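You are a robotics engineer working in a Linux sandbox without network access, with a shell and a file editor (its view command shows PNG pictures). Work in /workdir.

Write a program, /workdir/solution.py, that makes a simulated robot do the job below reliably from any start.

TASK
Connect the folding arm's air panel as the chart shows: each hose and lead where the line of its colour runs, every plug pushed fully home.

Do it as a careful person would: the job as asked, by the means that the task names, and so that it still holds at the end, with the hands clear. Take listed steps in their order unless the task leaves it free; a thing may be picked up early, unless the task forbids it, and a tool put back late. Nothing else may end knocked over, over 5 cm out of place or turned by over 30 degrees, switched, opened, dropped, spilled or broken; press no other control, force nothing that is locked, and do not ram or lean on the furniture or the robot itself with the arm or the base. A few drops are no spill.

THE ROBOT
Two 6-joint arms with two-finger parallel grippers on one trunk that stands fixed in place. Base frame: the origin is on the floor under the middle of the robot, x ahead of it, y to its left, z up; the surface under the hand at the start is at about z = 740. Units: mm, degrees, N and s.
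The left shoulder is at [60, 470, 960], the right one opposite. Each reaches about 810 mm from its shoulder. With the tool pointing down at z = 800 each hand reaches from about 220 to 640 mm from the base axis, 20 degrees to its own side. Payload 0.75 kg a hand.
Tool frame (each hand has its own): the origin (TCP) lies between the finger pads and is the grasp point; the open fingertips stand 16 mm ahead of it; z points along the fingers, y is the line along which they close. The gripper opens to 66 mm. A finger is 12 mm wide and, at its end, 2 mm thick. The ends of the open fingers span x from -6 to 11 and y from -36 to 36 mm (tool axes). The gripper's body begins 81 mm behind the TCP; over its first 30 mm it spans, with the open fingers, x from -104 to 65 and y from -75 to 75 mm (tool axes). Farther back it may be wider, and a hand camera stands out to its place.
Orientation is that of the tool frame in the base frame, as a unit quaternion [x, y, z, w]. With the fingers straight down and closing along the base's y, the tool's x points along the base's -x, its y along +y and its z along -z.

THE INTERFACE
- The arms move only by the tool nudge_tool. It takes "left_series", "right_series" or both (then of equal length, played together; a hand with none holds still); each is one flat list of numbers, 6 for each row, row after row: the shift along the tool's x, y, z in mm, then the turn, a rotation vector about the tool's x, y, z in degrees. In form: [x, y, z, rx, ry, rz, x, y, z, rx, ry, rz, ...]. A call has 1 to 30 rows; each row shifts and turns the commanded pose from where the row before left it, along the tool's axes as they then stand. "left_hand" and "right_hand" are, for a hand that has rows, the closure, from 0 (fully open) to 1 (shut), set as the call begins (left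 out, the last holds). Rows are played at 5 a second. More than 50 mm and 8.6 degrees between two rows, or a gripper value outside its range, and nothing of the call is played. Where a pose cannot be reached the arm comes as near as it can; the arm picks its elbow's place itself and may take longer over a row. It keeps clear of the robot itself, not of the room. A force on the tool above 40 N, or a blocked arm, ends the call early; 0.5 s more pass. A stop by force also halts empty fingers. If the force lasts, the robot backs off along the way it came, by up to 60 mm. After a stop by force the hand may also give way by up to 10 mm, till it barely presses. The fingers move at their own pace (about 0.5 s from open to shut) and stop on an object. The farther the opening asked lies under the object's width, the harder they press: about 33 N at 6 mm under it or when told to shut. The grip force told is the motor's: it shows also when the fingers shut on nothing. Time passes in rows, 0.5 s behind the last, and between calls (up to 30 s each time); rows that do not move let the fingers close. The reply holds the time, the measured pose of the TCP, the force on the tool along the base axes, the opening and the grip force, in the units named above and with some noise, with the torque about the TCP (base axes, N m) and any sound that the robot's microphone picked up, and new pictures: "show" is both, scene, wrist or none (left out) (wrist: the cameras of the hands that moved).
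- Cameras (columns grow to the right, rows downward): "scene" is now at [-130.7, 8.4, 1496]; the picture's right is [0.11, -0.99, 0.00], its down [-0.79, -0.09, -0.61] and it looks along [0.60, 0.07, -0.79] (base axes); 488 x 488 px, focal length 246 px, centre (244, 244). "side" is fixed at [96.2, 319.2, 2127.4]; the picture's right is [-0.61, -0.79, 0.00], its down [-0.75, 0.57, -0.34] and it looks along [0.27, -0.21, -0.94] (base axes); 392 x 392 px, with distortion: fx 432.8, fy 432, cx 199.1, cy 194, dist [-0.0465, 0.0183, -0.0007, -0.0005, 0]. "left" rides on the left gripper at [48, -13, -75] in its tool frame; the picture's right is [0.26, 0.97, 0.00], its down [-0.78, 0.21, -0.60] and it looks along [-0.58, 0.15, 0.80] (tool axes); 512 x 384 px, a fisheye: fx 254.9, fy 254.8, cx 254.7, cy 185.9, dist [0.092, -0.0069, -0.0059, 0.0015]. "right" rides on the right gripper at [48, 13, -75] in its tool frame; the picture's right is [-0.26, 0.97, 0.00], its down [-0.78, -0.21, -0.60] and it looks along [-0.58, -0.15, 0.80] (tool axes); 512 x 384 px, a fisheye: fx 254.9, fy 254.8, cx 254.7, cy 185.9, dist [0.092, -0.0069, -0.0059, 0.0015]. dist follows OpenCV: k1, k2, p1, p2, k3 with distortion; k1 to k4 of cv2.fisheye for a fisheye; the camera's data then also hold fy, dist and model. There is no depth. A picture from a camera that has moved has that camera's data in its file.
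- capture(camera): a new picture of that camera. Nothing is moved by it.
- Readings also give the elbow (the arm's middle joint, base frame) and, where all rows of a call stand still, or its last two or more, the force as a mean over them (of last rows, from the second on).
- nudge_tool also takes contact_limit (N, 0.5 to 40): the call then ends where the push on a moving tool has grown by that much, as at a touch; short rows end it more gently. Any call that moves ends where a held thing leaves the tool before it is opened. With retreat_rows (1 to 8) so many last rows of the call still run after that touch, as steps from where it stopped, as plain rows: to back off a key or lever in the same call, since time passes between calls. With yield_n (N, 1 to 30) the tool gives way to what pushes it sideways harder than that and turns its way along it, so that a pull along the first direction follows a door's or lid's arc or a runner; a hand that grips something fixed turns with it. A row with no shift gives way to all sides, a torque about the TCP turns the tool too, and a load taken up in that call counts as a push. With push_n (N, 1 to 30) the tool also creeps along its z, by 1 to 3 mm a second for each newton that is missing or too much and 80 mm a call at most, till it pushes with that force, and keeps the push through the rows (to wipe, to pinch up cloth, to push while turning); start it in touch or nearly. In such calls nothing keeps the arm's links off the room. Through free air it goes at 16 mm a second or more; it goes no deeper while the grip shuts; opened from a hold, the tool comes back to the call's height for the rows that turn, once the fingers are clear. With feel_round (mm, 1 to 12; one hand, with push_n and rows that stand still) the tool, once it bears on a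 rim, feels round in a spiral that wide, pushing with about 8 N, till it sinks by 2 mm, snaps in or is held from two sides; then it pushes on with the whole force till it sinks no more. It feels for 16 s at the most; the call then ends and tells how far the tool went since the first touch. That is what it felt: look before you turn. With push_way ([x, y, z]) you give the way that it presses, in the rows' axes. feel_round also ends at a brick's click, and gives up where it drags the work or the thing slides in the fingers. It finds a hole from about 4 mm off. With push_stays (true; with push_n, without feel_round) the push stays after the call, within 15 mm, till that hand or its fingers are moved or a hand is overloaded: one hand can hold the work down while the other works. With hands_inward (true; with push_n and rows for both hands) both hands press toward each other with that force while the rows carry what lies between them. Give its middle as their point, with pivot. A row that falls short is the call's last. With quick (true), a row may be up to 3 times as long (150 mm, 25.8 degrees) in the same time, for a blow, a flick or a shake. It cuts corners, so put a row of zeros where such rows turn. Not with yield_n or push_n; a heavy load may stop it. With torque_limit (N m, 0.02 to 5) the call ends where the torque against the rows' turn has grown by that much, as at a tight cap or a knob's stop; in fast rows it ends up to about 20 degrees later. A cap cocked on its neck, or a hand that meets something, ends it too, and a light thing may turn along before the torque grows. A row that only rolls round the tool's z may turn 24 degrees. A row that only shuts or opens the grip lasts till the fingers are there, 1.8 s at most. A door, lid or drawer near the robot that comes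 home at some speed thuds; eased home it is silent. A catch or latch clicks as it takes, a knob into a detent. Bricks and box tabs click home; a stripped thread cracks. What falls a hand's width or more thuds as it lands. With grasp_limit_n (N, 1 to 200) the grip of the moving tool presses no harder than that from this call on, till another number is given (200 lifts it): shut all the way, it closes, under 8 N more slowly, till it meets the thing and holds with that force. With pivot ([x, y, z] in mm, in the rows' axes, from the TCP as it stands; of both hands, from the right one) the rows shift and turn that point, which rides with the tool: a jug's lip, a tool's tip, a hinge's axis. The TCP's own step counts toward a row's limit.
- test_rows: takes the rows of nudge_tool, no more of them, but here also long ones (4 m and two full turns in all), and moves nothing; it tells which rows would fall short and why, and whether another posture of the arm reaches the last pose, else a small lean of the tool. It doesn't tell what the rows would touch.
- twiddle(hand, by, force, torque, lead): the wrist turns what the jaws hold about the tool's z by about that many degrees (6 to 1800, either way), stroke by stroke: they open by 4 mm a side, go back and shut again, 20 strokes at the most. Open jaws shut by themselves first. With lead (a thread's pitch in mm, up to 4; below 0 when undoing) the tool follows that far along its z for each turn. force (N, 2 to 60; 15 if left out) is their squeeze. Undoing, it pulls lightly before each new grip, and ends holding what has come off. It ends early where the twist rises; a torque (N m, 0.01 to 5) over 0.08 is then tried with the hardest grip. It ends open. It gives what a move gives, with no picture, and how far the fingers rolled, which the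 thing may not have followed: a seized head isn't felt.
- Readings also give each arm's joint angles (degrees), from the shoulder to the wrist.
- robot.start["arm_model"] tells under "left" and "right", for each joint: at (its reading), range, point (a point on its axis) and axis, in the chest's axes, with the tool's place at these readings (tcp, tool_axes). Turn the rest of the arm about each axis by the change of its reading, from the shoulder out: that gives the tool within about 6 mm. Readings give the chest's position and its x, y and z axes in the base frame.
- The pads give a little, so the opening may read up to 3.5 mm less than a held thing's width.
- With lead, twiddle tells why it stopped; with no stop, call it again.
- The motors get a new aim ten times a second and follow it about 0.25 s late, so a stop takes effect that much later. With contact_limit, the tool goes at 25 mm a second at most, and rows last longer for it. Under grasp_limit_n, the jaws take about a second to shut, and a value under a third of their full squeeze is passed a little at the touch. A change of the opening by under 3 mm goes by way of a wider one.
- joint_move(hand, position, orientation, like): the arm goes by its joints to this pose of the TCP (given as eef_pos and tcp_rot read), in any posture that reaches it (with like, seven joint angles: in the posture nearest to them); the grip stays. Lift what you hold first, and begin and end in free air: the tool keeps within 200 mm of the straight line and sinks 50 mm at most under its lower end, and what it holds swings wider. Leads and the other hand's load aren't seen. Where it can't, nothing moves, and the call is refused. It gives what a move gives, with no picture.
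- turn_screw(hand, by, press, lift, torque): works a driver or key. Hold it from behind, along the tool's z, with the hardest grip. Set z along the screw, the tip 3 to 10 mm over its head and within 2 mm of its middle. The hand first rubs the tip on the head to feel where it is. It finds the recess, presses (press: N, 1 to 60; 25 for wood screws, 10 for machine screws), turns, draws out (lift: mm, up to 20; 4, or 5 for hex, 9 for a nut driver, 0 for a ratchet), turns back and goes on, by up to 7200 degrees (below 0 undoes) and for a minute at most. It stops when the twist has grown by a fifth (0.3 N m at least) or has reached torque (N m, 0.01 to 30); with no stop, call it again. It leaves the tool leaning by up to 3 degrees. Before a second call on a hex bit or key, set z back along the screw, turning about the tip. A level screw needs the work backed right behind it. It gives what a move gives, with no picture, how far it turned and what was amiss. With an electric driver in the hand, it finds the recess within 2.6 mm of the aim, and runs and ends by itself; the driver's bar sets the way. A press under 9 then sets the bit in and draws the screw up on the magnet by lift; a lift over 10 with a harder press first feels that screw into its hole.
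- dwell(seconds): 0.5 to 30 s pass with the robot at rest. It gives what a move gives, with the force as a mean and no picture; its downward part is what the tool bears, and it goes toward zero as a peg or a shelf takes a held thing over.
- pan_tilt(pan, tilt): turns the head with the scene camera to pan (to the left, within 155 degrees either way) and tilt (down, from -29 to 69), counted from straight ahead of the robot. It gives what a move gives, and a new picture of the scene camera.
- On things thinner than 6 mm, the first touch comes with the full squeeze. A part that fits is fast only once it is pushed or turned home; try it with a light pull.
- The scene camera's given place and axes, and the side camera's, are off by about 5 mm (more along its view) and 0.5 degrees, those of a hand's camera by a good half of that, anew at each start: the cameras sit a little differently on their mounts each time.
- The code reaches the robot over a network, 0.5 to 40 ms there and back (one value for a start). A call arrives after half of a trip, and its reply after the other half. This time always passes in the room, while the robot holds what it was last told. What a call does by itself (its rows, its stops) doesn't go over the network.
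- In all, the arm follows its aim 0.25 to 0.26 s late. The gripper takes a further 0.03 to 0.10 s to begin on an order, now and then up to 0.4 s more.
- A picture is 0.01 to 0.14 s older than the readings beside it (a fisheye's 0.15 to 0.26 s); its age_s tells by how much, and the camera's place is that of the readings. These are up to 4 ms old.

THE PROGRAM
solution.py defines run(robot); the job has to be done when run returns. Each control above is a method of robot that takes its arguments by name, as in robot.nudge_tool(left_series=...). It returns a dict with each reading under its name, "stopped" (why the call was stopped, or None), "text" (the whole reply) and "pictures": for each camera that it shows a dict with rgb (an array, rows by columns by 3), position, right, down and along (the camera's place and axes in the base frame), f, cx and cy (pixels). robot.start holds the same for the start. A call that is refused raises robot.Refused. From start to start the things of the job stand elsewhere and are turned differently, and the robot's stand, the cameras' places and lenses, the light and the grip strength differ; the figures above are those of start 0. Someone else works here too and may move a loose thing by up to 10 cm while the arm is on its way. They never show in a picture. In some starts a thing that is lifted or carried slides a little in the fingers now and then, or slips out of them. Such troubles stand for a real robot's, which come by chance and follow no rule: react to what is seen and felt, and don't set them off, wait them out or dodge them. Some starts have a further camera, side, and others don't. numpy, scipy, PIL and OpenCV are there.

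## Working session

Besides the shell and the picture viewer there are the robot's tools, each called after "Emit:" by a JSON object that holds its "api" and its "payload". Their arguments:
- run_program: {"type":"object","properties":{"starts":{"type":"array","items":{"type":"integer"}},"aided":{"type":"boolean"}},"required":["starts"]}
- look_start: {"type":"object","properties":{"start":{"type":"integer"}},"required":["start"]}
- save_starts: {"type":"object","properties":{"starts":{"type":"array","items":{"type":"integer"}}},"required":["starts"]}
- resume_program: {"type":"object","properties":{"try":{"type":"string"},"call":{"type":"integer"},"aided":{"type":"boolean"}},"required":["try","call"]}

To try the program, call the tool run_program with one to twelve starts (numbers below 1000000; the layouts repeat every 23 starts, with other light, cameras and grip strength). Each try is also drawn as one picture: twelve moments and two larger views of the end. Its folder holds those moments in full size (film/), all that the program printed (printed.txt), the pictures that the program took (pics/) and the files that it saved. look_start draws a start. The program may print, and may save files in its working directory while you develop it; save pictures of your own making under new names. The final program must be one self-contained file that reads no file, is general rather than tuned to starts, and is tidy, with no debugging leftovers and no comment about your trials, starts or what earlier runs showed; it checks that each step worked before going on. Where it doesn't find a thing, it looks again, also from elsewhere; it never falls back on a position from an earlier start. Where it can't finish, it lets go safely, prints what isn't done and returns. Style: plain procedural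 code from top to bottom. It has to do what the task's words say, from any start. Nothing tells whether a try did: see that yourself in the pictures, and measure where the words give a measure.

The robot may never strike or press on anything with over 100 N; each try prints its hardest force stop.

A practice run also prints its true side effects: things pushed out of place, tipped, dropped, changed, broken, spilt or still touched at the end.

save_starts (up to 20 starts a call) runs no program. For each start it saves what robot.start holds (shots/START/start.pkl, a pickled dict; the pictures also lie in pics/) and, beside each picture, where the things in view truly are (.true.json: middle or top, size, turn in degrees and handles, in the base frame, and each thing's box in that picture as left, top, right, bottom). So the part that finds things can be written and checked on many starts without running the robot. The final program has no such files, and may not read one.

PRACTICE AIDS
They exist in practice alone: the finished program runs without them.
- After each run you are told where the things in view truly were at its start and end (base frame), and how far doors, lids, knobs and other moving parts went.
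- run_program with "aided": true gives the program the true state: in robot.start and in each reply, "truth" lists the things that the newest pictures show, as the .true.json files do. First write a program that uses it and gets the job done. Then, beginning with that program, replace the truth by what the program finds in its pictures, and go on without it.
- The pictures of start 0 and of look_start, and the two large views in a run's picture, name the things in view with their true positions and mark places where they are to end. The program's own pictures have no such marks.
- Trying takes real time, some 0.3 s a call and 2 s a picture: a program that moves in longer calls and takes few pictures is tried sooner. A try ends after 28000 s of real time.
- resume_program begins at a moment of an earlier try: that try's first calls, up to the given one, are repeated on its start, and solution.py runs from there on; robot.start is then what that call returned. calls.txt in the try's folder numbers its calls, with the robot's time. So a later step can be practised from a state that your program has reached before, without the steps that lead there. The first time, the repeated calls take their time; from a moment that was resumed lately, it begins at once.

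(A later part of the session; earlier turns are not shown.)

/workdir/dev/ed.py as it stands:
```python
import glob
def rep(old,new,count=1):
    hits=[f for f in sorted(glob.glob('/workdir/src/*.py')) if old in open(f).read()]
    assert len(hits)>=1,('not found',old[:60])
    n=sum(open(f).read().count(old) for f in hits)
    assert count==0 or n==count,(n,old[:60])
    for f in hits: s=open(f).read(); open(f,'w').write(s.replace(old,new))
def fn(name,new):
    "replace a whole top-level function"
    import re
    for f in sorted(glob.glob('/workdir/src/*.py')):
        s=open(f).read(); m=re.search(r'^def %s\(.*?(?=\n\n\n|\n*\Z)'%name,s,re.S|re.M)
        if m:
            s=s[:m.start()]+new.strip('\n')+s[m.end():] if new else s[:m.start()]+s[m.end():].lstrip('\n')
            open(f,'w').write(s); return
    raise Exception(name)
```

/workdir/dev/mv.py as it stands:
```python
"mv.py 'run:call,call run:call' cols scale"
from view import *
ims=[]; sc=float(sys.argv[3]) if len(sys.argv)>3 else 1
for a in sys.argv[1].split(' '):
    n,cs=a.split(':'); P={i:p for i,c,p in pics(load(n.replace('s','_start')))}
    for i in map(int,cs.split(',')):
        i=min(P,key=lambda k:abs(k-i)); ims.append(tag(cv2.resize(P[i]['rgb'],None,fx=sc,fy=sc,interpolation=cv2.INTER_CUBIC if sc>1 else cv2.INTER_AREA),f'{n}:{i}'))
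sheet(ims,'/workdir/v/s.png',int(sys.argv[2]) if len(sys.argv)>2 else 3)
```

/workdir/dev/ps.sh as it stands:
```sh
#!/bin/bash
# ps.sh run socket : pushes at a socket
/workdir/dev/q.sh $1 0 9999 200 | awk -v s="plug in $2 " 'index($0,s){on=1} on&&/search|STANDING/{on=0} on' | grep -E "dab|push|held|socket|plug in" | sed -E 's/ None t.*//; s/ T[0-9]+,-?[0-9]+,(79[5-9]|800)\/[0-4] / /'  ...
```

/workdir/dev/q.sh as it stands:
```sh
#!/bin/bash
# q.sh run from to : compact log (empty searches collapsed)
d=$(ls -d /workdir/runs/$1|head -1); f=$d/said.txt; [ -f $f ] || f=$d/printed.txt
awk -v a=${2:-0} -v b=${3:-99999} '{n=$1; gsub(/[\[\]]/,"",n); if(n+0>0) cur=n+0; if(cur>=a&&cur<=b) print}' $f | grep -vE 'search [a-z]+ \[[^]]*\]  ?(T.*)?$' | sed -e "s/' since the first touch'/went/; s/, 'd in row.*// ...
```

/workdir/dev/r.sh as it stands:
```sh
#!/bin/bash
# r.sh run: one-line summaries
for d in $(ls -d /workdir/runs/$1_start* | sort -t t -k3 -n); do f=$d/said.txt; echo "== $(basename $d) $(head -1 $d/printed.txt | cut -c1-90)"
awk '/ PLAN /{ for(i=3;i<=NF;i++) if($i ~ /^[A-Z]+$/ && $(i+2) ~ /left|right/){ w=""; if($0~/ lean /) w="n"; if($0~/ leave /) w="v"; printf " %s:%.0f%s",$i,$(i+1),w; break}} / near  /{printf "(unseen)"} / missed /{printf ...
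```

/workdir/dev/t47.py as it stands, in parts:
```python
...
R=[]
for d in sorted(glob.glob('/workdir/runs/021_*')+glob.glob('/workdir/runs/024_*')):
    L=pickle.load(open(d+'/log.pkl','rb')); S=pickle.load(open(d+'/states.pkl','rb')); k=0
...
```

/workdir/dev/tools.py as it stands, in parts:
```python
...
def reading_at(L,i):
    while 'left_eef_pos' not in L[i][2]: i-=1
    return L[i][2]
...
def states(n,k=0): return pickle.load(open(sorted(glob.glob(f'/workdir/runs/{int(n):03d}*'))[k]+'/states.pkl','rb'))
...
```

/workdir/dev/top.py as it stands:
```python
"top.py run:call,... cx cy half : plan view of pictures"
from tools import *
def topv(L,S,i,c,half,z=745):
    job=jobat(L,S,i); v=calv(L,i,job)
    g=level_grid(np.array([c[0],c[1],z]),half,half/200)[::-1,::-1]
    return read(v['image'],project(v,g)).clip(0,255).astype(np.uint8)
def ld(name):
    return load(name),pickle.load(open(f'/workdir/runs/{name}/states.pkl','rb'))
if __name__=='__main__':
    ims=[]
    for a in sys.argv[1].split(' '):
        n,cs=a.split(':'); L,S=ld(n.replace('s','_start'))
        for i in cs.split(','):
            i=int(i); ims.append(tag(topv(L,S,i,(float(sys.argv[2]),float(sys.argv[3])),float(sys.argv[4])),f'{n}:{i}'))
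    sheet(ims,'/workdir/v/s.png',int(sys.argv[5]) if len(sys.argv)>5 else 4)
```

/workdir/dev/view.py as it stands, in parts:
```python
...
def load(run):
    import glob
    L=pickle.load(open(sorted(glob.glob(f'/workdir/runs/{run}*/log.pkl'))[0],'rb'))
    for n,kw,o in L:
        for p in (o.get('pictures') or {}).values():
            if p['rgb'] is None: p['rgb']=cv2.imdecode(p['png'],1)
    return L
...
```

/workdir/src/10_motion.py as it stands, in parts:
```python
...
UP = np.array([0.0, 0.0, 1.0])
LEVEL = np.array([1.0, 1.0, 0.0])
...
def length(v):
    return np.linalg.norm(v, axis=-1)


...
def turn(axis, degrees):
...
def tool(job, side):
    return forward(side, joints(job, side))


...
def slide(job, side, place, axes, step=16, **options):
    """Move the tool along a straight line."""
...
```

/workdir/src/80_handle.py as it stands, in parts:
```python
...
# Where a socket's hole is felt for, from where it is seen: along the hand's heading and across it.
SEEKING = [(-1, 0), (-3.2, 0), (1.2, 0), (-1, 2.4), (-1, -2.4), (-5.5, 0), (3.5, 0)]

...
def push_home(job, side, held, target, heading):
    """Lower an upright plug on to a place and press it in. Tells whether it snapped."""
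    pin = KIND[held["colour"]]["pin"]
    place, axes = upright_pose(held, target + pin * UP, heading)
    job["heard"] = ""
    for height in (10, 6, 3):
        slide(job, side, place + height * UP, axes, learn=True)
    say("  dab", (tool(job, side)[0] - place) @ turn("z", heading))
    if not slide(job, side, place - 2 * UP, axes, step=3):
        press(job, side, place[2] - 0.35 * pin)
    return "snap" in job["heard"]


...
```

Emit:
{"api": "run_program", "payload": {"starts": [70,71,74,75,76,77,79,84,86,89,90,91], "aided": true}}

```text
start 70: the program ran to its end; ended at 751 s after 529 calls; force stops 0; side effects: none; picture: runs/026_start70/film.png
truly, at the start (base frame, mm): blue hose middle [316.0, 298.0, 743.0]; blue hose plug middle [294.0, 188.0, 747.0], turned 175.0 degrees; blue hose plug middle [341.0, 189.0, 747.0], turned 176.0 degrees; red hose middle [484.0, 438.0, 743.0]; red hose plug middle [486.0, 326.0, 747.0], turned 21.0 degrees; red hose plug middle [533.0, 337.0, 747.0], turned 22.0 degrees; green hose middle [401.0, -220.0, 744.0]; green hose plug middle [326.0, -134.0, 747.0], turned 27.0 degrees; green hose plug middle [370.0, -114.0, 747.0], turned 46.0 degrees; black lead middle [450.0, -296.0, 743.0]; black lead plug middle [405.0, -195.0, 746.0], turned 18.0 degrees; black lead plug middle [452.0, -186.0, 746.0], turned 32.0 degrees; yellow lead middle [628.0, 387.0, 743.0]; yellow lead plug middle [661.0, 281.0, 746.0], turned 167.0 degrees; yellow lead plug middle [702.0, 305.0, 746.0], turned 137.0 degrees
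truly, at the end (base frame, mm): blue hose middle [508.0, 119.0, 869.0]; blue hose plug middle [457.0, 72.0, 796.0], turned 116.0 degrees; blue hose plug middle [458.0, 150.0, 796.0], turned -140.0 degrees; red hose middle [505.0, 142.0, 828.0]; red hose plug middle [458.0, 24.0, 796.0], turned 111.0 degrees; red hose plug middle [580.0, 200.0, 797.0], turned -176.0 degrees; green hose middle [533.0, 26.0, 805.0]; green hose plug middle [458.0, -24.0, 796.0], turned 92.0 degrees; green hose plug middle [579.0, 86.0, 796.0], turned -139.0 degrees; black lead middle [551.0, -97.0, 822.0]; black lead plug middle [580.0, -96.0, 798.0], turned 126.0 degrees; black lead plug middle [458.0, -88.0, 798.0], turned 4.0 degrees; yellow lead middle [562.0, 64.0, 806.0]; yellow lead plug middle [580.0, -55.0, 799.0], turned 147.0 degrees; yellow lead plug middle [580.0, 143.0, 798.0], turned 178.0 degrees
All ten plugs are home.
real 640 sim 750.6 None

start 71: the program ran to its end; ended at 567 s after 377 calls; force stops 0; side effects: none; picture: runs/026_start71/film.png
truly, at the start (base frame, mm): blue hose middle [364.0, 324.0, 743.0]; blue hose plug middle [286.0, 242.0, 747.0], turned 143.0 degrees; blue hose plug middle [327.0, 217.0, 747.0], turned 144.0 degrees; red hose middle [489.0, 451.0, 743.0]; red hose plug middle [472.0, 339.0, 747.0], turned 11.0 degrees; red hose plug middle [520.0, 342.0, 747.0], turned 13.0 degrees; green hose middle [408.0, -308.0, 743.0]; green hose plug middle [385.0, -197.0, 747.0], turned 4.0 degrees; green hose plug middle [433.0, -198.0, 747.0], turned 9.0 degrees; black lead middle [555.0, -336.0, 743.0]; black lead plug middle [497.0, -242.0, 746.0], turned 27.0 degrees; black lead plug middle [542.0, -226.0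, 746.0], turned 35.0 degrees; yellow lead middle [590.0, 432.0, 743.0]; yellow lead plug middle [575.0, 323.0, 746.0], turned 142.0 degrees; yellow lead plug middle [623.0, 327.0, 746.0], turned 112.0 degrees
truly, at the end (base frame, mm): blue hose middle [515.0, 115.0, 854.0]; blue hose plug middle [457.0, 72.0, 796.0], turned 123.0 degrees; blue hose plug middle [458.0, 150.0, 796.0], turned -163.0 degrees; red hose middle [510.0, 138.0, 817.0]; red hose plug middle [458.0, 24.0, 796.0], turned 109.0 degrees; red hose plug middle [580.0, 200.0, 796.0], turned -167.0 degrees; green hose middle [544.0, 18.0, 814.0]; green hose plug middle [458.0, -24.0, 796.0], turned 95.0 degrees; green hose plug middle [579.0, 86.0, 797.0], turned -108.0 degrees; black lead middle [557.0, -82.0, 860.0]; black lead plug middle [579.0, -97.0, 799.0], turned 120.0 degrees; black lead plug middle [457.0, -88.0, 798.0], turned -4.0 degrees; yellow lead middle [613.0, 44.0, 857.0]; yellow lead plug middle [580.0, -54.0, 798.0], turned 82.0 degrees; yellow lead plug middle [579.0, 143.0, 799.0], turned -167.0 degrees
All ten plugs are home.
real 472 sim 566.9 None

start 74: the program ran to its end; ended at 708 s after 448 calls; force stops 0; side effects: none; picture: runs/026_start74/film.png
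truly, at the start (base frame, mm): blue hose middle [394.0, 450.0, 743.0]; blue hose plug middle [408.0, 338.0, 747.0], turned -166.0 degrees; blue hose plug middle [453.0, 354.0, 747.0], turned -166.0 degrees; red hose middle [519.0, 417.0, 743.0]; red hose plug middle [498.0, 306.0, 747.0], turned 9.0 degrees; red hose plug middle [546.0, 307.0, 747.0], turned 10.0 degrees; green hose middle [331.0, -319.0, 743.0]; green hose plug middle [341.0, -206.0, 747.0], turned -13.0 degrees; green hose plug middle [387.0, -221.0, 747.0], turned -8.0 degrees; black lead middle [568.0, -304.0, 743.0]; black lead plug middle [519.0, -205.0, 746.0], turned 21.0 degrees; black lead plug middle [566.0, -193.0, 746.0], turned 29.0 degrees; yellow lead middle [703.0, 438.0, 743.0]; yellow lead plug middle [644.0, 345.0, 746.0], turned 117.0 degrees; yellow lead plug middle [689.0, 328.0, 746.0], turned 88.0 degrees
truly, at the end (base frame, mm): blue hose middle [506.0, 117.0, 875.0]; blue hose plug middle [458.0, 72.0, 796.0], turned 117.0 degrees; blue hose plug middle [458.0, 150.0, 797.0], turned -167.0 degrees; red hose middle [539.0, 107.0, 806.0]; red hose plug middle [457.0, 24.0, 797.0], turned 157.0 degrees; red hose plug middle [580.0, 200.0, 796.0], turned 178.0 degrees; green hose middle [536.0, 41.0, 804.0]; green hose plug middle [458.0, -24.0, 797.0], turned 104.0 degrees; green hose plug middle [579.0, 86.0, 797.0], turned -91.0 degrees; black lead middle [544.0, -114.0, 808.0]; black lead plug middle [580.0, -96.0, 798.0], turned 122.0 degrees; black lead plug middle [458.0, -88.0, 799.0], turned -12.0 degrees; yellow lead middle [612.0, 40.0, 855.0]; yellow lead plug middle [579.0, -53.0, 799.0], turned 64.0 degrees; yellow lead plug middle [580.0, 142.0, 799.0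], turned -179.0 degrees
All ten plugs are home.
real 578 sim 707.8 None

start 75: the program ran to its end; ended at 689 s after 456 calls; force stops 0; side effects: none; picture: runs/026_start75/film.png
truly, at the start (base frame, mm): blue hose middle [305.0, 378.0, 743.0]; blue hose plug middle [345.0, 272.0, 747.0], turned -153.0 degrees; blue hose plug middle [385.0, 298.0, 747.0], turned -152.0 degrees; red hose middle [515.0, 416.0, 743.0]; red hose plug middle [476.0, 310.0, 747.0], turned -1.0 degrees; red hose plug middle [523.0, 303.0, 747.0], turned 1.0 degrees; green hose middle [430.0, -358.0, 744.0]; green hose plug middle [387.0, -253.0, 747.0], turned 15.0 degrees; green hose plug middle [430.0, -247.0, 748.0], turned -119.0 degrees; black lead middle [476.0, -338.0, 744.0]; black lead plug middle [533.0, -236.0, 746.0], turned -38.0 degrees; black lead plug middle [554.0, -274.0, 746.0], turned -31.0 degrees; yellow lead middle [599.0, 455.0, 743.0]; yellow lead plug middle [566.0, 350.0, 746.0], turned 132.0 degrees; yellow lead plug middle [614.0, 346.0, 746.0], turned 103.0 degrees
truly, at the end (base frame, mm): blue hose middle [504.0, 120.0, 875.0]; blue hose plug middle [457.0, 72.0, 796.0], turned 95.0 degrees; blue hose plug middle [458.0, 150.0, 796.0], turned -175.0 degrees; red hose middle [532.0, 103.0, 868.0]; red hose plug middle [458.0, 24.0, 796.0], turned 104.0 degrees; red hose plug middle [580.0, 200.0, 796.0], turned -180.0 degrees; green hose middle [529.0, 39.0, 872.0]; green hose plug middle [458.0, -25.0, 797.0], turned 99.0 degrees; green hose plug middle [580.0, 86.0, 796.0], turned -49.0 degrees; black lead middle [522.0, -35.0, 864.0]; black lead plug middle [580.0, -96.0, 798.0], turned 141.0 degrees; black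 lead plug middle [458.0, -88.0, 799.0], turned 165.0 degrees; yellow lead middle [612.0, 41.0, 857.0]; yellow lead plug middle [579.0, -54.0, 799.0], turned 81.0 degrees; yellow lead plug middle [580.0, 143.0, 798.0], turned 180.0 degrees
All ten plugs are home.
real 564 sim 689.2 None

start 76: the program ran to its end; ended at 590 s after 409 calls; force stops 0; side effects: none; picture: runs/026_start76/film.png
truly, at the start (base frame, mm): blue hose middle [360.0, 406.0, 743.0]; blue hose plug middle [340.0, 295.0, 747.0], turned 176.0 degrees; blue hose plug middle [387.0, 296.0, 747.0], turned 179.0 degrees; red hose middle [452.0, 391.0, 743.0]; red hose plug middle [497.0, 287.0, 747.0], turned 41.0 degrees; red hose plug middle [536.0, 316.0, 747.0], turned 41.0 degrees; green hose middle [432.0, -302.0, 743.0]; green hose plug middle [419.0, -189.0, 747.0], turned 0.0 degrees; green hose plug middle [465.0, -195.0, 747.0], turned 4.0 degrees; black lead middle [506.0, -318.0, 743.0]; black lead plug middle [501.0, -209.0, 746.0], turned -4.0 degrees; black lead plug middle [548.0, -214.0, 746.0], turned 89.0 degrees; yellow lead middle [632.0, 437.0, 743.0]; yellow lead plug middle [597.0, 332.0, 746.0], turned 131.0 degrees; yellow lead plug middle [645.0, 328.0, 746.0], turned 102.0 degrees
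truly, at the end (base frame, mm): blue hose middle [508.0, 134.0, 856.0]; blue hose plug middle [457.0, 72.0, 796.0], turned 108.0 degrees; blue hose plug middle [458.0, 150.0, 796.0], turned -175.0 degrees; red hose middle [501.0, 123.0, 850.0]; red hose plug middle [458.0, 24.0, 796.0], turned 108.0 degrees; red hose plug middle [580.0, 200.0, 796.0], turned -177.0 degrees; green hose middle [541.0, 20.0, 864.0]; green hose plug middle [458.0, -24.0, 797.0], turned 89.0 degrees; green hose plug middle [579.0, 86.0, 797.0], turned -72.0 degrees; black lead middle [531.0, -79.0, 899.0]; black lead plug middle [579.0, -97.0, 799.0], turned 120.0 degrees; black lead plug middle [458.0, -88.0, 799.0], turned -10.0 degrees; yellow lead middle [607.0, 43.0, 862.0]; yellow lead plug middle [579.0, -53.0, 799.0], turned 84.0 degrees; yellow lead plug middle [579.0, 143.0, 799.0], turned -178.0 degrees
All ten plugs are home.
real 504 sim 590.2 None

start 77: the program ran to its end; ended at 605 s after 410 calls; force stops 0; side effects: none; picture: runs/026_start77/film.png
truly, at the start (base frame, mm): blue hose middle [289.0, 337.0, 743.0]; blue hose plug middle [321.0, 229.0, 747.0], turned -157.0 degrees; blue hose plug middle [363.0, 252.0, 747.0], turned -157.0 degrees; red hose middle [492.0, 395.0, 743.0]; red hose plug middle [443.0, 294.0, 747.0], turned -6.0 degrees; red hose plug middle [489.0, 282.0, 747.0], turned -5.0 degrees; green hose middle [405.0, -305.0, 743.0]; green hose plug middle [321.0, -230.0, 747.0], turned 40.0 degrees; green hose plug middle [360.0, -202.0, 747.0], turned 45.0 degrees; black lead middle [615.0, -334.0, 743.0]; black lead plug middle [564.0, -236.0, 746.0], turned 23.0 degrees; black lead plug middle [610.0,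 -223.0, 746.0], turned 31.0 degrees; yellow lead middle [589.0, 474.0, 743.0]; yellow lead plug middle [559.0, 367.0, 746.0], turned 134.0 degrees; yellow lead plug middle [607.0, 365.0, 746.0], turned 104.0 degrees
truly, at the end (base frame, mm): blue hose middle [514.0, 114.0, 853.0]; blue hose plug middle [458.0, 72.0, 796.0], turned 108.0 degrees; blue hose plug middle [458.0, 150.0, 796.0], turned -172.0 degrees; red hose middle [528.0, 130.0, 808.0]; red hose plug middle [458.0, 24.0, 796.0], turned 111.0 degrees; red hose plug middle [580.0, 200.0, 796.0], turned 180.0 degrees; green hose middle [538.0, 19.0, 806.0]; green hose plug middle [458.0, -24.0, 796.0], turned 93.0 degrees; green hose plug middle [581.0, 86.0, 797.0], turned -155.0 degrees; black lead middle [556.0, -79.0, 830.0]; black lead plug middle [579.0, -98.0, 799.0], turned 121.0 degrees; black lead plug middle [458.0, -88.0, 798.0], turned 2.0 degrees; yellow lead middle [615.0, 42.0, 848.0]; yellow lead plug middle [579.0, -53.0, 799.0], turned 84.0 degrees; yellow lead plug middle [579.0, 142.0, 799.0], turned 179.0 degrees
All ten plugs are home.
real 501 sim 605.1 None

start 79: the program ran to its end; ended at 711 s after 531 calls; force stops 0; side effects: none; picture: runs/026_start79/film.png
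truly, at the start (base frame, mm): blue hose middle [410.0, 400.0, 743.0]; blue hose plug middle [372.0, 294.0, 747.0], turned 167.0 degrees; blue hose plug middle [420.0, 287.0, 747.0], turned 167.0 degrees; red hose middle [537.0, 423.0, 743.0]; red hose plug middle [502.0, 316.0, 747.0], turned 2.0 degrees; red hose plug middle [550.0, 310.0, 747.0], turned 3.0 degrees; green hose middle [339.0, -285.0, 743.0]; green hose plug middle [375.0, -178.0, 747.0], turned -27.0 degrees; green hose plug middle [416.0, -203.0, 747.0], turned -21.0 degrees; black lead middle [551.0, -309.0, 743.0]; black lead plug middle [512.0, -206.0, 746.0], turned 16.0 degrees; black lead plug middle [559.0, -199.0, 746.0], turned 24.0 degrees; yellow lead middle [676.0, 426.0, 743.0]; yellow lead plug middle [614.0, 335.0, 746.0], turned 115.0 degrees; yellow lead plug middle [659.0, 317.0, 746.0], turned 86.0 degrees
truly, at the end (base frame, mm): blue hose middle [515.0, 115.0, 856.0]; blue hose plug middle [458.0, 72.0, 796.0], turned 106.0 degrees; blue hose plug middle [458.0, 150.0, 796.0], turned -172.0 degrees; red hose middle [507.0, 141.0, 825.0]; red hose plug middle [458.0, 24.0, 796.0], turned 108.0 degrees; red hose plug middle [580.0, 200.0, 797.0], turned -172.0 degrees; green hose middle [549.0, 16.0, 812.0]; green hose plug middle [458.0, -24.0, 797.0], turned 88.0 degrees; green hose plug middle [579.0, 86.0, 796.0], turned -157.0 degrees; black lead middle [561.0, -80.0, 852.0]; black lead plug middle [458.0, -88.0, 798.0], turned -12.0 degrees; yellow lead middle [611.0, 43.0, 860.0]; yellow lead plug middle [579.0, -53.0, 799.0], turned 73.0 degrees; yellow lead plug middle [580.0, 143.0, 798.0], turned -167.0 degrees
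All ten plugs are home.
real 628 sim 710.7 None

start 84: the program ran to its end; ended at 990 s after 698 calls; force stops 0; side effects: none; picture: runs/026_start84/film.png
truly, at the start (base frame, mm): blue hose middle [446.0, 332.0, 743.0]; blue hose plug middle [391.0, 234.0, 747.0], turned 157.0 degrees; blue hose plug middle [437.0, 220.0, 747.0], turned 158.0 degrees; red hose middle [534.0, 366.0, 743.0]; red hose plug middle [493.0, 261.0, 747.0], turned 6.0 degrees; red hose plug middle [540.0, 253.0, 747.0], turned 1.0 degrees; green hose middle [333.0, -360.0, 743.0]; green hose plug middle [271.0, -267.0, 747.0], turned 25.0 degrees; green hose plug middle [316.0, -249.0, 747.0], turned 31.0 degrees; black lead middle [600.0, -438.0, 743.0]; black lead plug middle [554.0, -337.0, 746.0], turned 20.0 degrees; black lead plug middle [601.0, -327.0, 746.0], turned 28.0 degrees; yellow lead middle [580.0, 298.0, 744.0]; yellow lead plug middle [600.0, 189.0, 746.0], turned -157.0 degrees; yellow lead plug middle [644.0, 208.0, 746.0], turned -158.0 degrees
truly, at the end (base frame, mm): blue hose middle [480.0, -38.0, 813.0]; blue hose plug middle [458.0, -28.0, 796.0], turned 99.0 degrees; blue hose plug middle [458.0, 51.0, 796.0], turned -177.0 degrees; red hose middle [520.0, 34.0, 804.0]; red hose plug middle [457.0, -76.0, 797.0], turned 157.0 degrees; red hose plug middle [580.0, 100.0, 796.0], turned 153.0 degrees; green hose middle [540.0, -77.0, 805.0]; green hose plug middle [458.0, -124.0, 796.0], turned 97.0 degrees; green hose plug middle [580.0, -14.0, 796.0], turned -89.0 degrees; black lead middle [530.0, -190.0, 900.0]; black lead plug middle [458.0, -188.0, 798.0], turned 0.0 degrees; yellow lead middle [580.0, -18.0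, 822.0]; yellow lead plug middle [580.0, -154.0, 798.0], turned -152.0 degrees; yellow lead plug middle [580.0, 43.0, 798.0], turned -179.0 degrees
All ten plugs are home.
real 813 sim 990.2 None

start 86: the program ran to its end; ended at 601 s after 399 calls; force stops 0; side effects: none; picture: runs/026_start86/film.png
truly, at the start (base frame, mm): blue hose middle [273.0, 335.0, 743.0]; blue hose plug middle [313.0, 229.0, 747.0], turned -153.0 degrees; blue hose plug middle [353.0, 255.0, 747.0], turned -152.0 degrees; red hose middle [522.0, 415.0, 743.0]; red hose plug middle [504.0, 304.0, 747.0], turned 10.0 degrees; red hose plug middle [552.0, 306.0, 747.0], turned 12.0 degrees; green hose middle [346.0, -214.0, 743.0]; green hose plug middle [319.0, -105.0, 747.0], turned 6.0 degrees; green hose plug middle [367.0, -103.0, 747.0], turned 11.0 degrees; black lead middle [544.0, -303.0, 743.0]; black lead plug middle [588.0, -202.0, 746.0], turned -28.0 degrees; black lead plug middle [627.0, -230.0, 746.0], turned -20.0 degrees; yellow lead middle [684.0, 415.0, 743.0]; yellow lead plug middle [654.0, 308.0, 746.0], turned 134.0 degrees; yellow lead plug middle [702.0, 305.0, 746.0], turned 104.0 degrees
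truly, at the end (base frame, mm): blue hose middle [505.0, 118.0, 875.0]; blue hose plug middle [458.0, 72.0, 796.0], turned 107.0 degrees; blue hose plug middle [458.0, 150.0, 796.0], turned -164.0 degrees; red hose middle [523.0, 109.0, 870.0]; red hose plug middle [458.0, 24.0, 796.0], turned 99.0 degrees; red hose plug middle [580.0, 200.0, 796.0], turned -177.0 degrees; green hose middle [540.0, 7.0, 826.0]; green hose plug middle [458.0, -24.0, 796.0], turned 93.0 degrees; green hose plug middle [579.0, 86.0, 796.0], turned -122.0 degrees; black lead middle [530.0, -75.0, 897.0]; black lead plug middle [579.0, -96.0, 798.0], turned 128.0 degrees; black lead plug middle [458.0, -88.0, 798.0], turned 1.0 degrees; yellow lead middle [610.0, 43.0, 861.0]; yellow lead plug middle [579.0, -53.0, 799.0], turned 93.0 degrees; yellow lead plug middle [580.0, 143.0, 798.0], turned -172.0 degrees
All ten plugs are home.
real 499 sim 601.0 None

start 89: the program ran to its end; ended at 722 s after 514 calls; force stops 0; side effects: none; picture: runs/026_start89/film.png
truly, at the start (base frame, mm): blue hose middle [357.0, 361.0, 743.0]; blue hose plug middle [305.0, 261.0, 747.0], turned 159.0 degrees; blue hose plug middle [352.0, 249.0, 747.0], turned 160.0 degrees; red hose middle [484.0, 481.0, 743.0]; red hose plug middle [486.0, 368.0, 747.0], turned 21.0 degrees; red hose plug middle [532.0, 379.0, 747.0], turned 22.0 degrees; green hose middle [268.0, -231.0, 743.0]; green hose plug middle [287.0, -120.0, 747.0], turned -18.0 degrees; green hose plug middle [331.0, -138.0, 747.0], turned -13.0 degrees; black lead middle [626.0, -285.0, 743.0]; black lead plug middle [549.0, -205.0, 746.0], turned 39.0 degrees; black lead plug middle [590.0, -180.0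, 746.0], turned 47.0 degrees; yellow lead middle [631.0, 489.0, 743.0]; yellow lead plug middle [597.0, 383.0, 746.0], turned 132.0 degrees; yellow lead plug middle [645.0, 379.0, 746.0], turned 102.0 degrees
truly, at the end (base frame, mm): blue hose middle [513.0, 174.0, 847.0]; blue hose plug middle [458.0, 122.0, 796.0], turned 163.0 degrees; blue hose plug middle [458.0, 200.0, 796.0], turned -161.0 degrees; red hose middle [505.0, 190.0, 827.0]; red hose plug middle [458.0, 74.0, 796.0], turned 112.0 degrees; red hose plug middle [580.0, 250.0, 796.0], turned -169.0 degrees; green hose middle [510.0, 112.0, 809.0]; green hose plug middle [580.0, 137.0, 797.0], turned 148.0 degrees; green hose plug middle [458.0, 26.0, 796.0], turned -83.0 degrees; black lead middle [559.0, -29.0, 829.0]; black lead plug middle [579.0, -48.0, 799.0], turned 114.0 degrees; black lead plug middle [458.0, -38.0, 798.0], turned -10.0 degrees; yellow lead middle [608.0, 93.0, 863.0]; yellow lead plug middle [580.0, -3.0, 799.0], turned 63.0 degrees; yellow lead plug middle [580.0, 193.0, 798.0], turned -162.0 degrees
All ten plugs are home.
real 625 sim 721.8 None

start 90: the program ran to its end; ended at 719 s after 460 calls; force stops 0; side effects: none; picture: runs/026_start90/film.png
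truly, at the start (base frame, mm): blue hose middle [399.0, 318.0, 743.0]; blue hose plug middle [390.0, 205.0, 747.0], turned -178.0 degrees; blue hose plug middle [438.0, 212.0, 747.0], turned -177.0 degrees; red hose middle [496.0, 339.0, 743.0]; red hose plug middle [482.0, 227.0, 747.0], turned 12.0 degrees; red hose plug middle [529.0, 231.0, 747.0], turned 14.0 degrees; green hose middle [295.0, -332.0, 743.0]; green hose plug middle [280.0, -220.0, 747.0], turned -1.0 degrees; green hose plug middle [328.0, -224.0, 747.0], turned 5.0 degrees; black lead middle [577.0, -405.0, 743.0]; black lead plug middle [542.0, -300.0, 746.0], turned 14.0 degrees; black lead plug middle [589.0, -295.0, 746.0], turned 22.0 degrees; yellow lead middle [585.0, 300.0, 743.0]; yellow lead plug middle [580.0, 190.0, 746.0], turned 147.0 degrees; yellow lead plug middle [627.0, 198.0, 746.0], turned 117.0 degrees
truly, at the end (base frame, mm): blue hose middle [512.0, 14.0, 865.0]; blue hose plug middle [457.0, -28.0, 796.0], turned 105.0 degrees; blue hose plug middle [458.0, 50.0, 796.0], turned -167.0 degrees; red hose middle [515.0, 38.0, 817.0]; red hose plug middle [458.0, -76.0, 796.0], turned 107.0 degrees; red hose plug middle [580.0, 100.0, 796.0], turned -173.0 degrees; green hose middle [544.0, -83.0, 863.0]; green hose plug middle [458.0, -124.0, 796.0], turned 102.0 degrees; green hose plug middle [579.0, -14.0, 796.0], turned -71.0 degrees; black lead middle [532.0, -186.0, 899.0]; black lead plug middle [580.0, -196.0, 798.0], turned 119.0 degrees; black lead plug middle [458.0, -188.0, 798.0], turned -13.0 degrees; yellow lead middle [565.0, -36.0, 810.0]; yellow lead plug middle [580.0, -154.0, 798.0], turned -94.0 degrees; yellow lead plug middle [580.0, 43.0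, 799.0], turned -176.0 degrees
All ten plugs are home.
real 576 sim 718.6 None

start 91: the program ran to its end; ended at 716 s after 497 calls; force stops 0; side effects: none; picture: runs/026_start91/film.png
truly, at the start (base frame, mm): blue hose middle [455.0, 315.0, 743.0]; blue hose plug middle [378.0, 232.0, 747.0], turned 143.0 degrees; blue hose plug middle [419.0, 208.0, 747.0], turned 144.0 degrees; red hose middle [572.0, 290.0, 744.0]; red hose plug middle [493.0, 210.0, 747.0], turned 146.0 degrees; red hose plug middle [534.0, 184.0, 747.0], turned 143.0 degrees; green hose middle [323.0, -289.0, 743.0]; green hose plug middle [300.0, -178.0, 747.0], turned 3.0 degrees; green hose plug middle [348.0, -179.0, 747.0], turned 9.0 degrees; black lead middle [697.0, -380.0, 743.0]; black lead plug middle [628.0, -294.0, 746.0], turned 34.0 degrees; black lead plug middle [671.0, -273.0, 746.0], turned 42.0 degrees; yellow lead middle [636.0, 350.0, 743.0]; yellow lead plug middle [592.0, 249.0, 746.0], turned 122.0 degrees; yellow lead plug middle [639.0, 239.0, 746.0], turned 99.0 degrees
truly, at the end (base frame, mm): blue hose middle [511.0, 15.0, 865.0]; blue hose plug middle [458.0, -28.0, 796.0], turned 120.0 degrees; blue hose plug middle [458.0, 50.0, 796.0], turned -165.0 degrees; red hose middle [530.0, 17.0, 883.0]; red hose plug middle [458.0, -76.0, 796.0], turned 147.0 degrees; red hose plug middle [580.0, 100.0, 796.0], turned -5.0 degrees; green hose middle [528.0, -59.0, 802.0]; green hose plug middle [458.0, -124.0, 796.0], turned 101.0 degrees; green hose plug middle [579.0, -14.0, 796.0], turned -71.0 degrees; black lead middle [530.0, -168.0, 894.0]; black lead plug middle [580.0, -196.0, 798.0], turned 119.0 degrees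; black lead plug middle [457.0, -188.0, 799.0], turned -10.0 degrees; yellow lead middle [562.0, -31.0, 815.0]; yellow lead plug middle [579.0, -155.0, 799.0], turned -131.0 degrees; yellow lead plug middle [580.0, 43.0, 798.0], turned -179.0 degrees
All ten plugs are home.
real 609 sim 715.9 None
```

```bash
cd /workdir/dev; ./r.sh 026 | paste - - | sed 's/All ten plugs are home.//; s/== 026_start//' | cut -c1-260; python3 - <<'EOF'
import pickle
for s in (79,84):
    L=pickle.load(open(f'/workdir/runs/026_start{s}/log.pkl','rb'))
    T=[(i,[(t['centre'],t['tilt']) for t in o['truth'] if t['name']=='black lead plug']) for i,(n,k,o) in enumerate(L) if o.get('truth') and o.get('pictures')]
    print(s,T[-3:])
EOF
python3 mv.py "026s79:522 026s84:690" 2 1
```

```text
70 	 SW:5. HOME:41v HOME:33n. B:2. UP:5(miss) UP:4(miss) UP:6. DOWN:3. A:4. COIL:1. ARM:2. OUT:2....... OUT:1. P:2. CHECK
71 	 SW:4. HOME:14. B:2. UP:8. DOWN:3. A:2. COIL:2. ARM:2. OUT:1. P:2. CHECK
74 	 SW:12. HOME:21n HOME:20. B:2. UP:15 UP:23(miss) UP:21. DOWN:3. A:4(unseen) A:9.. COIL:3. ARM:21n(unseen) ARM:3(unseen) ARM:3. OUT:1. P:11. CHECK
75 	 SW:3. HOME:18. B:2. UP:7. DOWN:3. stand(pop) REDO. A:7. COIL:3(miss) COIL:2(miss) COIL:2. ARM:12. OUT:2.. P:3. CHECK
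76 	 SW:4. HOME:14 HOME:14(miss) HOME:14 HOME:16. B:2. UP:23n. DOWN:3. A:3. COIL:2... ARM:4. OUT:1. P:3. CHECK
77 	 SW:3. HOME:16. B:2. UP:8(miss) UP:6.(slip) stand DOWN:2. A:3. COIL:4. ARM:3. OUT:2. P:2. CHECK stand
79 	 SW:7. HOME:16. B:3. UP:21 UP:24....... UP:5. DOWN:3. A:3. COIL:2. ARM:2... OUT:1... P:2. CHECK
84 	 SW:4. HOME:41v HOME:31n HOME:2. B:2. UP:5. DOWN:22n(miss) DOWN:20n(miss) DOWN:21n.(slip) stand stand(pop) REDO... stand(pop) REDO. A:13 A:14(unseen) COIL:3. ARM:2. OUT:2. P:4. CHECK stand(pop) REDO... A:8. A:5. CHECK
86 	 SW:8. HOME:15 HOME:17. B:2. UP:24 UP:6 UP:3. DOWN:3. A:6. COIL:2. ARM:4. OUT:2. P:2. CHECK
89 	 SW:4. HOME:12. B:3..... B:2. UP:12. DOWN:3. A:3... COIL:6. ARM:3. OUT:1. P:2 P:2. CHECK
90 	 SW:5. HOME:47v HOME:9. B:2. UP:18. DOWN:4. A:10 A:12 A:15 A:10 stand(pop) REDO... A:6. COIL:3. ARM:2. OUT:2. P:4. CHECK
91 	 SW:7. HOME:36v HOME:20n HOME:4. B:2. UP:16. DOWN:6. stand(pop) REDO. A:6. COIL:11. ARM:2. OUT:2. P:4 P:5... CHECK
79 [(505, [([579.0, -98.0, 799.0], 6), ([458.0, -88.0, 798.0], 0)]), (523, [([579.0, -98.0, 799.0], 6), ([458.0, -88.0, 798.0], 0)]), (527, [([579.0, -98.0, 799.0], 6), ([458.0, -88.0, 798.0], 0)])]
84 [(675, [([580.0, -196.0, 798.0], 0), ([458.0, -188.0, 798.0], 1)]), (690, [([580.0, -196.0, 798.0], 0), ([458.0, -188.0, 798.0], 1)]), (694, [([580.0, -196.0, 798.0], 0), ([458.0, -188.0, 798.0], 1)])]
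```

View /workdir/v/s.png

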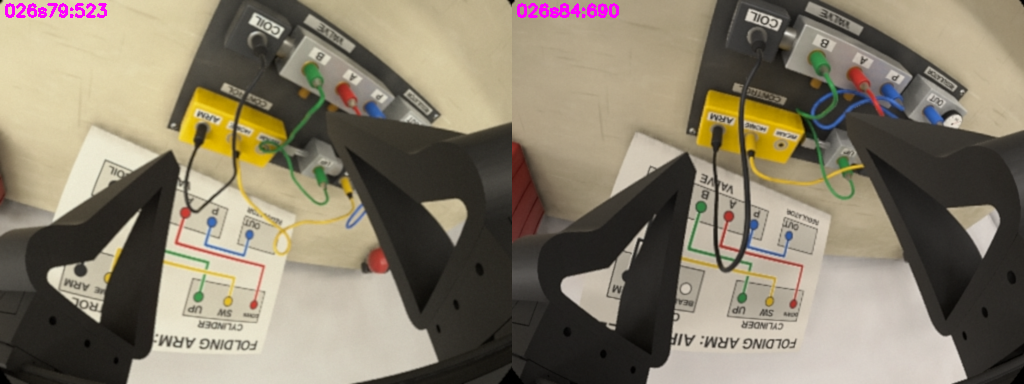

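```bash
cd /workdir/dev; sed -i "s#glob.glob('/workdir/runs/021_\*')+glob.glob('/workdir/runs/024_\*')#glob.glob('/workdir/runs/026_*')#" t47.py; python3 t47.py; ./ps.sh 026_start70 OUT | cut -c1-150; ./ps.sh 026_start79 UP | cut -c1-150;  ./ps.sh 026_start89 B | cut -c1-150
```

```text
COIL 12 first 11 mean [-0.6 -0.1] sd [1.5 0.6] later [[3.0, 0.9, 0.9]]
B 12 first 12 mean [-0.9  0.8] sd [0.7 0.4] later []
A 12 first 10 mean [-1.3  0.1] sd [0.6 0.4] later [[2.0, -2.4, -0.2], [3.0, -0.5, 0.4]]
P 13 first 12 mean [8.4 2. ] sd [32.5  6.6] later [[3.0, -0.0, 0.3]]
OUT 12 first 10 mean [-0.6 -0.2] sd [0.6 0.3] later [[2.0, -1.5, -0.9], [3.0, 0.1, -0.0]]
ARM 12 first 11 mean [-1.7  0.6] sd [0.6 0.8] later [[3.0, -1.0, -0.0]]
HOME 12 first 12 mean [-1.6 -0. ] sd [0.8 0.5] later []
UP 11 first 11 mean [-1.9 -0.1] sd [0.9 0.5] later []
SW 12 first 12 mean [-1.1  0.2] sd [0.7 0.5] later []
DOWN 18 first 15 mean [-0.4 -0. ] sd [1.6 0.5] later [[3.0, -0.7, 0.7], [3.0, 0.3, 0.1], [3.0, 0.2, 0.0]]

366 plug in OUT left cost 0.4 12.0
371 a47.1 y0.1 s0.72 T456,149,851/1 socket [-1.1 1.6 -0.8] 2 True
373 a40.1 y0.6 s0.66 T457,149,824/1 socket [-2.3 1.9 -1.2] 2 True dab [ 0.4 -0.1 3.8] 9@20.6 13@20.5 16@20.7
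384 a46.7 y0.1 s0.63 T457,148,823/6 socket [-1.8 3.5 -1.4] 3 True dab [-0.7 -2.1 3.9] 9@19.6 13@19.6 16@19.6
395 a47.7 y0.1 s0.68 T455,152,824/0 socket [-0.6 2.9 -1.6] 3 True dab [-0.4 0.1 3.5] 9@19.4 13@19.4 16@19.3
406 a47.4 y0.1 s0.78 T460,150,826/1 socket [-2.4 3.1 -0.5] 2 True dab [ 0.8 -2.5 4.3] 9@19.3 13@19.3 16@19.3
417 a47.9 y0.2 s0.71 T457,151,825/1 socket [-1.6 2.5 -0.9] 2 True dab [-0.3 -1.9 3. ] 9@19.4 13@19.4 16@19.4
428 a38.0 y0.5 s0.67 T457,151,825/1 socket [-1.7 2.9 -0.7] 2 True dab [-0.3 -0.2 4. ] 9@21.0 13@21.0 16@20.9
439 a48.4 y0.2 s0.63 T456,149,825/10 socket [-0.7 3.4 -1.4] 3 True dab [-0. -0.6 3.1] 9@19.3 13@19.2 16@19.2
469 plug in OUT left cost 1.5 12.0
474 a58.9 y0.1 s0.81 T458,147,850/0 socket [-1.4 0.8 -1.4] 1 False
476 a59.2 y-0.1 s0.82 T458,148,824/1 socket [-1.5 2.5 -1. ] 2 True dab [0.3 1.6 2.2] 9@14.7 13@11.3 16@9.7 19@6.1


158 plug in UP left cost 9.2 -8.0
160 a60.0 y1.3 s0.61 T583,85,854/3 socket [-0.7 3.4 0.7] 1 False
162 a59.9 y1.1 s0.62 T582,81,828/2 socket [-1. 2.6 -0.1] 2 True dab [0.1 0.8 4.2] 9@13.1 13@10.2 16@9.6 19@8.8 22@8.2 25@7.9 28@6.5
177 a44.9 y0.2 s0.54 T576,88,802/12 socket [-1.4 2.7 0.6] 1 False dab [ 0.3 -0.8 3.9] 9@19.7 13@19.5 16@19.3
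188 a44.1 y0.2 s0.57 T577,89,822/4 socket [-0.3 2.9 -1. ] 3 True dab [ 1.2 -0.2 4.8] 9@19.5 13@19.0 16@18.9
199 a39.4 y0.6 s0.51 T578,88,826/6 socket [-0.7 3.6 -1.5] 3 True dab [-0. -1. 3.2] 9@20.7 13@20.5 16@20.2
210 a39.9 y0.6 s0.48 T578,88,827/2 socket [-1.2 2.4 -0.7] 3 True dab [-0.6 0.8 3. ] 9@20.4 13@20.3 16@20.3
221 a35.1 y1.2 s0.57 T578,84,822/2 socket [-1. 3.7 -1.7] 3 True dab [-0. 0.5 1.9] 9@21.2 13@21.2 16@21.2
232 a39.9 y1.2 s0.55 T580,90,828/4 socket [-0.9 3.4 -1.5] 3 True dab [ 0.5 -1.2 3.3] 9@20.0 13@20.0 16@19.5
265 plug in UP left cost 2.2 -4.0
267 a49.6 y0.7 s0.72 T581,83,853/2 socket [-1. 3.5 0.5] 1 False
269 a49.6 y1.0 s0.77 T579,85,824/3 socket [-0.5 3.7 -2. ] 3 True dab [-0.2 0.3 3.3] 9@15.7 13@13.5 16@12.9 19@12.4 22@11.3 25@8.0


121 plug in B right cost 1.1 92.0
127 a42.3 y0.2 s0.58 T456,23,847/2 socket [ 1.4 -0.4 -1.4] 3 True
129 a44.5 y0.1 s0.68 T461,24,821/3 socket [ 0.6 -0.3 -1.8] 3 True dab [0.1 1. 0.8] 9@21.0 13@16.5 16@14.2 19@14.1 22@13.9 25@13.4 28@13.1
144 a32.3 y-0.6 s0.45 T458,23,800/7 socket [0.6 0.1 0.4] 1 False dab [ 0.3 1.4 -0.1] 9@21.5 13@19.0 16@18.6 19@17.6 22@17.1 25@16.6 28@12.8
159 a22.5 y-0.3 s0.58 T458,32,830/10 socket [ 0.8 -1.4 -0.5] 2 True dab [-0.9 0.5 1.4] 9@22.5 13@18.8 16@13.7 19@12.5 22@12.4 25@12.1 28@8.3
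174 a15.4 y-0.3 s0.56 T457,25,828/7 socket [ 0.5 -2. -0.7] 2 True dab [ 1.4 -1.8 7.8] 9@16.8 13@13.0 16@11.8 19@11.0 22@9.2 25@9.0 28@8.7
189 a17.3 y-0.3 s0.56 T458,26,829/2 socket [ 1.8 -0. -0.2] 4 True dab [-0.2 0.3 0.8] 9@20.3 13@20.3 16@20.3
200 a14.9 y0.1 s0.59 T461,26,830/4 socket [ 0.9 -1.7 -0.7] 2 True
219 plug in B right cost 1.7 92.0
224 a52.9 y-0.1 s0.73 T463,21,849/1 socket [ 1.7 0.4 -1.5] 6 True
226 a53.2 y0.1 s0.68 T459,25,823/1 socket [ 0.5 -0.3 -1.1] 4 True dab [-0.6 -1.5 2.8] 9@13.2 13@12.2 16@11.6 19@7.6
```

```bash
cd /workdir/dev; cat > t48.py <<'EOF'
from top import *
import re
R=[]
OLD=[(0, 0), (2.5, 0), (-2.5, 0), (0, 2.5), (0, -2.5), (5, 0), (-5, 0)]; NEW=[(-1, 0), (-3.2, 0), (1.2, 0), (-1, 2.4), (-1, -2.4), (-5.5, 0), (3.5, 0)]
for d in sorted(glob.glob('/workdir/runs/02[146]_*')):
    L=pickle.load(open(d+'/log.pkl','rb')); S=pickle.load(open(d+'/states.pkl','rb')); k=0; cur=None
    for l in open(d+'/said.txt'):
        m=re.match(r'\d+  plug in (\w+) (\w+) cost \S+ (\S+)',l)
        if m: sock,side,hd,k=m[1],m[2],float(m[3]),0
        if 'STANDING' in l: cur=None
        m=re.match(r'\d+   held along (\S+) perp (\S+) y (\S+) a (\S+)',l)
        if m: al,pe,y,a=map(float,m.groups()); p=np.array([np.sin(np.radians(a)),0,np.cos(np.radians(a))]); face=(al+12)*p+pe*np.cross([0,1,0],p)+[0,y,0]
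        m=re.match(r'(\d+)   dab \[(.*)\]',l)
        if m:
            i0=int(m[1]); dab=np.array(m[2].split(),float); off=np.r_[(NEW if '026' in d else OLD)[k],0]; k+=1
            T=lambda j:tool(dict(S[i0],reading=reading_at(L,j)),side); tip=lambda j:T(j)[0]+T(j)[1]@face
            cur=dict(run=d[-11:],sock=sock,side=side,k=k,off=off,dab=dab,at=(tip(i0+1)-tip(i0))@turn('z',hd)+dab+off,z=[],snap=False,i=i0); R.append(cur)
        m=re.match(r'(\d+)    push (\d+) (\S+)',l)
        if m and cur: cur['z'].append(float(m[3])); cur['snap']|='snap' in l
pickle.dump(R,open('/tmp/push.pkl','wb'))
for r in R: r['in']=r['snap'] or len(r['z'])>3
A=np.array([[*r['at'][:2],r['in'],r['k'],*r['dab'][:2],*(r['at']-r['off'])[:2]] for r in R])
print(len(A),'dab err mean',A[:,4:6].mean(0),'sd',A[:,4:6].std(0),'contact err mean',A[:,6:].mean(0),'sd',A[:,6:].std(0))
ex=[-9,-3,-2,-1,0,1,2,9]; ey=[-9,-2,-1,0,1,2,9]
for sel in (A[:,3]==1,A[:,3]>1):
  print('along \\ across',ey)
  for a,b in zip(ex,ex[1:]):
    print('%3d..%2d'%(a,b),' '.join('%3d/%-3d'%(A[m,2].sum(),m.sum()) for c,e in zip(ey,ey[1:]) for m in [sel&(A[:,0]>=a)&(A[:,0]<b)&(A[:,1]>=c)&(A[:,1]<e)]))
print('in but no snap',[(r['run'],r['sock'],r['k']) for r in R if r['in'] and not r['snap']])
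EOF
python3 t48.py
```

```text
422 dab err mean [-0.03 -0.06] sd [0.7  0.86] contact err mean [ 0.35 -0.23] sd [0.64 0.85]
along \ across [-9, -2, -1, 0, 1, 2, 9]
 -9..-3   0/0     0/0     0/0     0/0     0/0     0/0  
 -3..-2   0/0     0/0     0/1     0/0     0/0     0/0  
 -2..-1   0/0     2/3    10/10   13/14    2/2     0/0  
 -1.. 0   2/2    14/17   77/78   63/64    3/3     0/0  
  0.. 1   1/4    14/14   62/63   47/48    2/2     0/2  
  1.. 2   1/4     1/3    15/15    3/4     0/0     1/1  
  2.. 9   0/0     0/1     1/1     0/0     0/0     0/0  
along \ across [-9, -2, -1, 0, 1, 2, 9]
 -9..-3   0/0     0/2     0/0     0/4     0/2     0/0  
 -3..-2   0/1     0/1     4/4     1/2     1/1     0/0  
 -2..-1   1/2     0/1     2/2     4/5     0/1     0/0  
 -1.. 0   0/2     0/0     1/1     0/1     0/0     2/2  
  0.. 1   0/1     0/0     0/0     3/3     1/1     1/3  
  1.. 2   0/0     0/0     2/2     1/1     1/1     0/0  
  2.. 9   0/0     0/6     3/13    0/1     0/0     0/0  
in but no snap [('021_start22', 'UP', 3), ('/021_start7', 'ARM', 1), ('024_start47', 'UP', 1), ('024_start47', 'UP', 3), ('024_start47', 'UP', 4), ('024_start47', 'DOWN', 1), ('024_start50', 'ARM', 1), ('026_start77', 'UP', 1), ('026_start79', 'UP', 1), ('026_start84', 'DOWN', 1), ('026_start89', 'B', 1), ('026_start89', 'B', 2), ('026_start89', 'B', 3), ('026_start89', 'B', 4), ('026_start91', 'P', 1)]
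```

```bash
cd /workdir/dev; cat > e.py <<'EOF'
from ed import *
rep('SEEKING = [(-1, 0), (-3.2, 0), (1.2, 0), (-1, 2.4), (-1, -2.4), (-5.5, 0), (3.5, 0)]','SEEKING = [(-0.7, 0), (-2.7, 0), (1.3, 0), (-0.7, 2.2), (-0.7, -2.2), (-5, 0), (3.5, 0)]')
rep('''    for height in (10, 6, 3):
        slide(job, side, place + height * UP, axes, learn=True)
''','''    for height in (10, 6, 3, 3, 3, 3):
        slide(job, side, place + height * UP, axes, learn=True)
        if height == 3 and length((tool(job, side)[0] - place) * LEVEL) < 1.1:
            break
''')
EOF
python3 e.py; for s in 70 74 75 76 77 84; do grep -B4 " missed " ../runs/026_start$s/said.txt | grep -E "over|down|missed" | sed -E 's/ T[0-9]+,-?[0-9]+,(79[5-9]|800)\/[0-4]( |$)/ /g; s/  */ /g' | tr '\n' ' ' | sed -E "s/([0-9]+ over)/\n$s \1/g"; done | cut -c1-170; echo; for s in 75 91 90; do grep -B12 -m1 "STANDING red" ../runs/026_start$s/said.txt | grep -E "search|near|STANDING" | tail -3 | cut -c1-150; done; python3 mv.py "026s70:$(grep ' over gre' ../runs/026_start70/said.txt | awk 'NR==2{print $1}') 026s74:$(grep -B4 ' missed' ../runs/026_start74/said.txt | awk '/over/{print $1}') 026s75:$(grep -B4 ' missed' ../runs/026_start75/said.txt | awk '/over/{print $1;exit}') 026s76:$(grep -B4 ' missed' ../runs/026_start76/said.txt | awk '/over/{print $1;exit}') 026s77:$(grep -B4 ' missed' ../runs/026_start77/said.txt | awk '/over/{print $1;exit}') 026s84:$(grep -B4 ' missed' ../runs/026_start84/said.txt | awk '/over/{print $1;exit}')" 3 0.7
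```

```text
70 174 over gre326.3,161.3,748.4 h128 r-1 s0.76 177 down [-1.4 0.5 1.4] F[-2. 3. 4.] 178 missed 20.4 T323,163,748/90 
70 191 over gre325.9,160.0,748.1 h109 r0 s0.72 194 down [ 1.7 -0.2 1.7] F[-1. 1. 7.] 195 missed 20.4 T320,162,747/90 
74 184 over gre398.9,-100.8,749.3 h-102 r-1 s0.76 187 down [ 0.8 -0.9 3.3] F[-2. 2. 2.] 188 missed 0.0 T399,-100,747/90 
75 283 over bla535.7,-241.8,746.4 h-39 r0 s0.71 286 down [-1.3 5.3 1.7] F[-1. 1. 5.] 287 missed 24.1 T532,-234,749/98 T528,-245,747/89 
75 302 over bla532.9,-247.4,746.4 h-31 r0 s0.71 305 down [-0.1 8. 13.1] F[-0. 1. 6.] 306 missed 0.0 T533,-223,748/96 T527,-242,746/90 
76 83 over yel529.4,349.6,746.4 h138 r0 s0.83 86 down [1.4 0.4 0. ] F[ 0. -0. 6.] 87 missed 18.5 T534,343,746/90  
77 146 over gre398.4,222.2,747.4 h93 r0 s0.74 149 down [-1.1 -1.2 3.9] F[-2. -2. 9.] 150 missed 17.2 T398,216,747/90 
84 208 over red428.8,143.2,750.3 h162 r-2 s0.70 211 down [-2. -0.4 3.5] F[-6. 4. -0.] 212 missed 16.6 T525,219,748/90 T421,146,749/82 
84 222 over red421.5,146.3,749.6 h157 r4 s0.65 225 down [1.2 3.9 2.2] F[ 5. -5. 12.] 226 missed 25.3 T525,218,748/90 T423,143,748/89 

215 search red [660.   0. 740.] red681.5,189.7,746.9 h-57 r0 s0.59 T674,185,748/90 T579,200,796/2
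217 search red [420.   0. 740.]  T674,185,748/90 T579,200,796/2
217  STANDING red DOWN left 8.0 1.3 T674,185,748/90 T579,200,796/2
241 search red [420.   0. 740.]  T724,312,748/90 T580,100,796/1
243 search red [660.   0. 740.]  T724,312,748/90 T580,100,796/1
243  STANDING red DOWN left 4.0 1.5 T724,312,748/90 T580,100,796/1
240 search red [668. 259. 740.] red668.3,260.6,749.1 h21 r-13 s0.73 T671,251,748/90 T579,100,796/2
242  near red675.4,256.1,747.4 h26 r1 s0.78 T671,251,748/90 T579,100,796/2
242  STANDING red DOWN left 4.0 1.5 T671,251,748/90 T579,100,796/2
```

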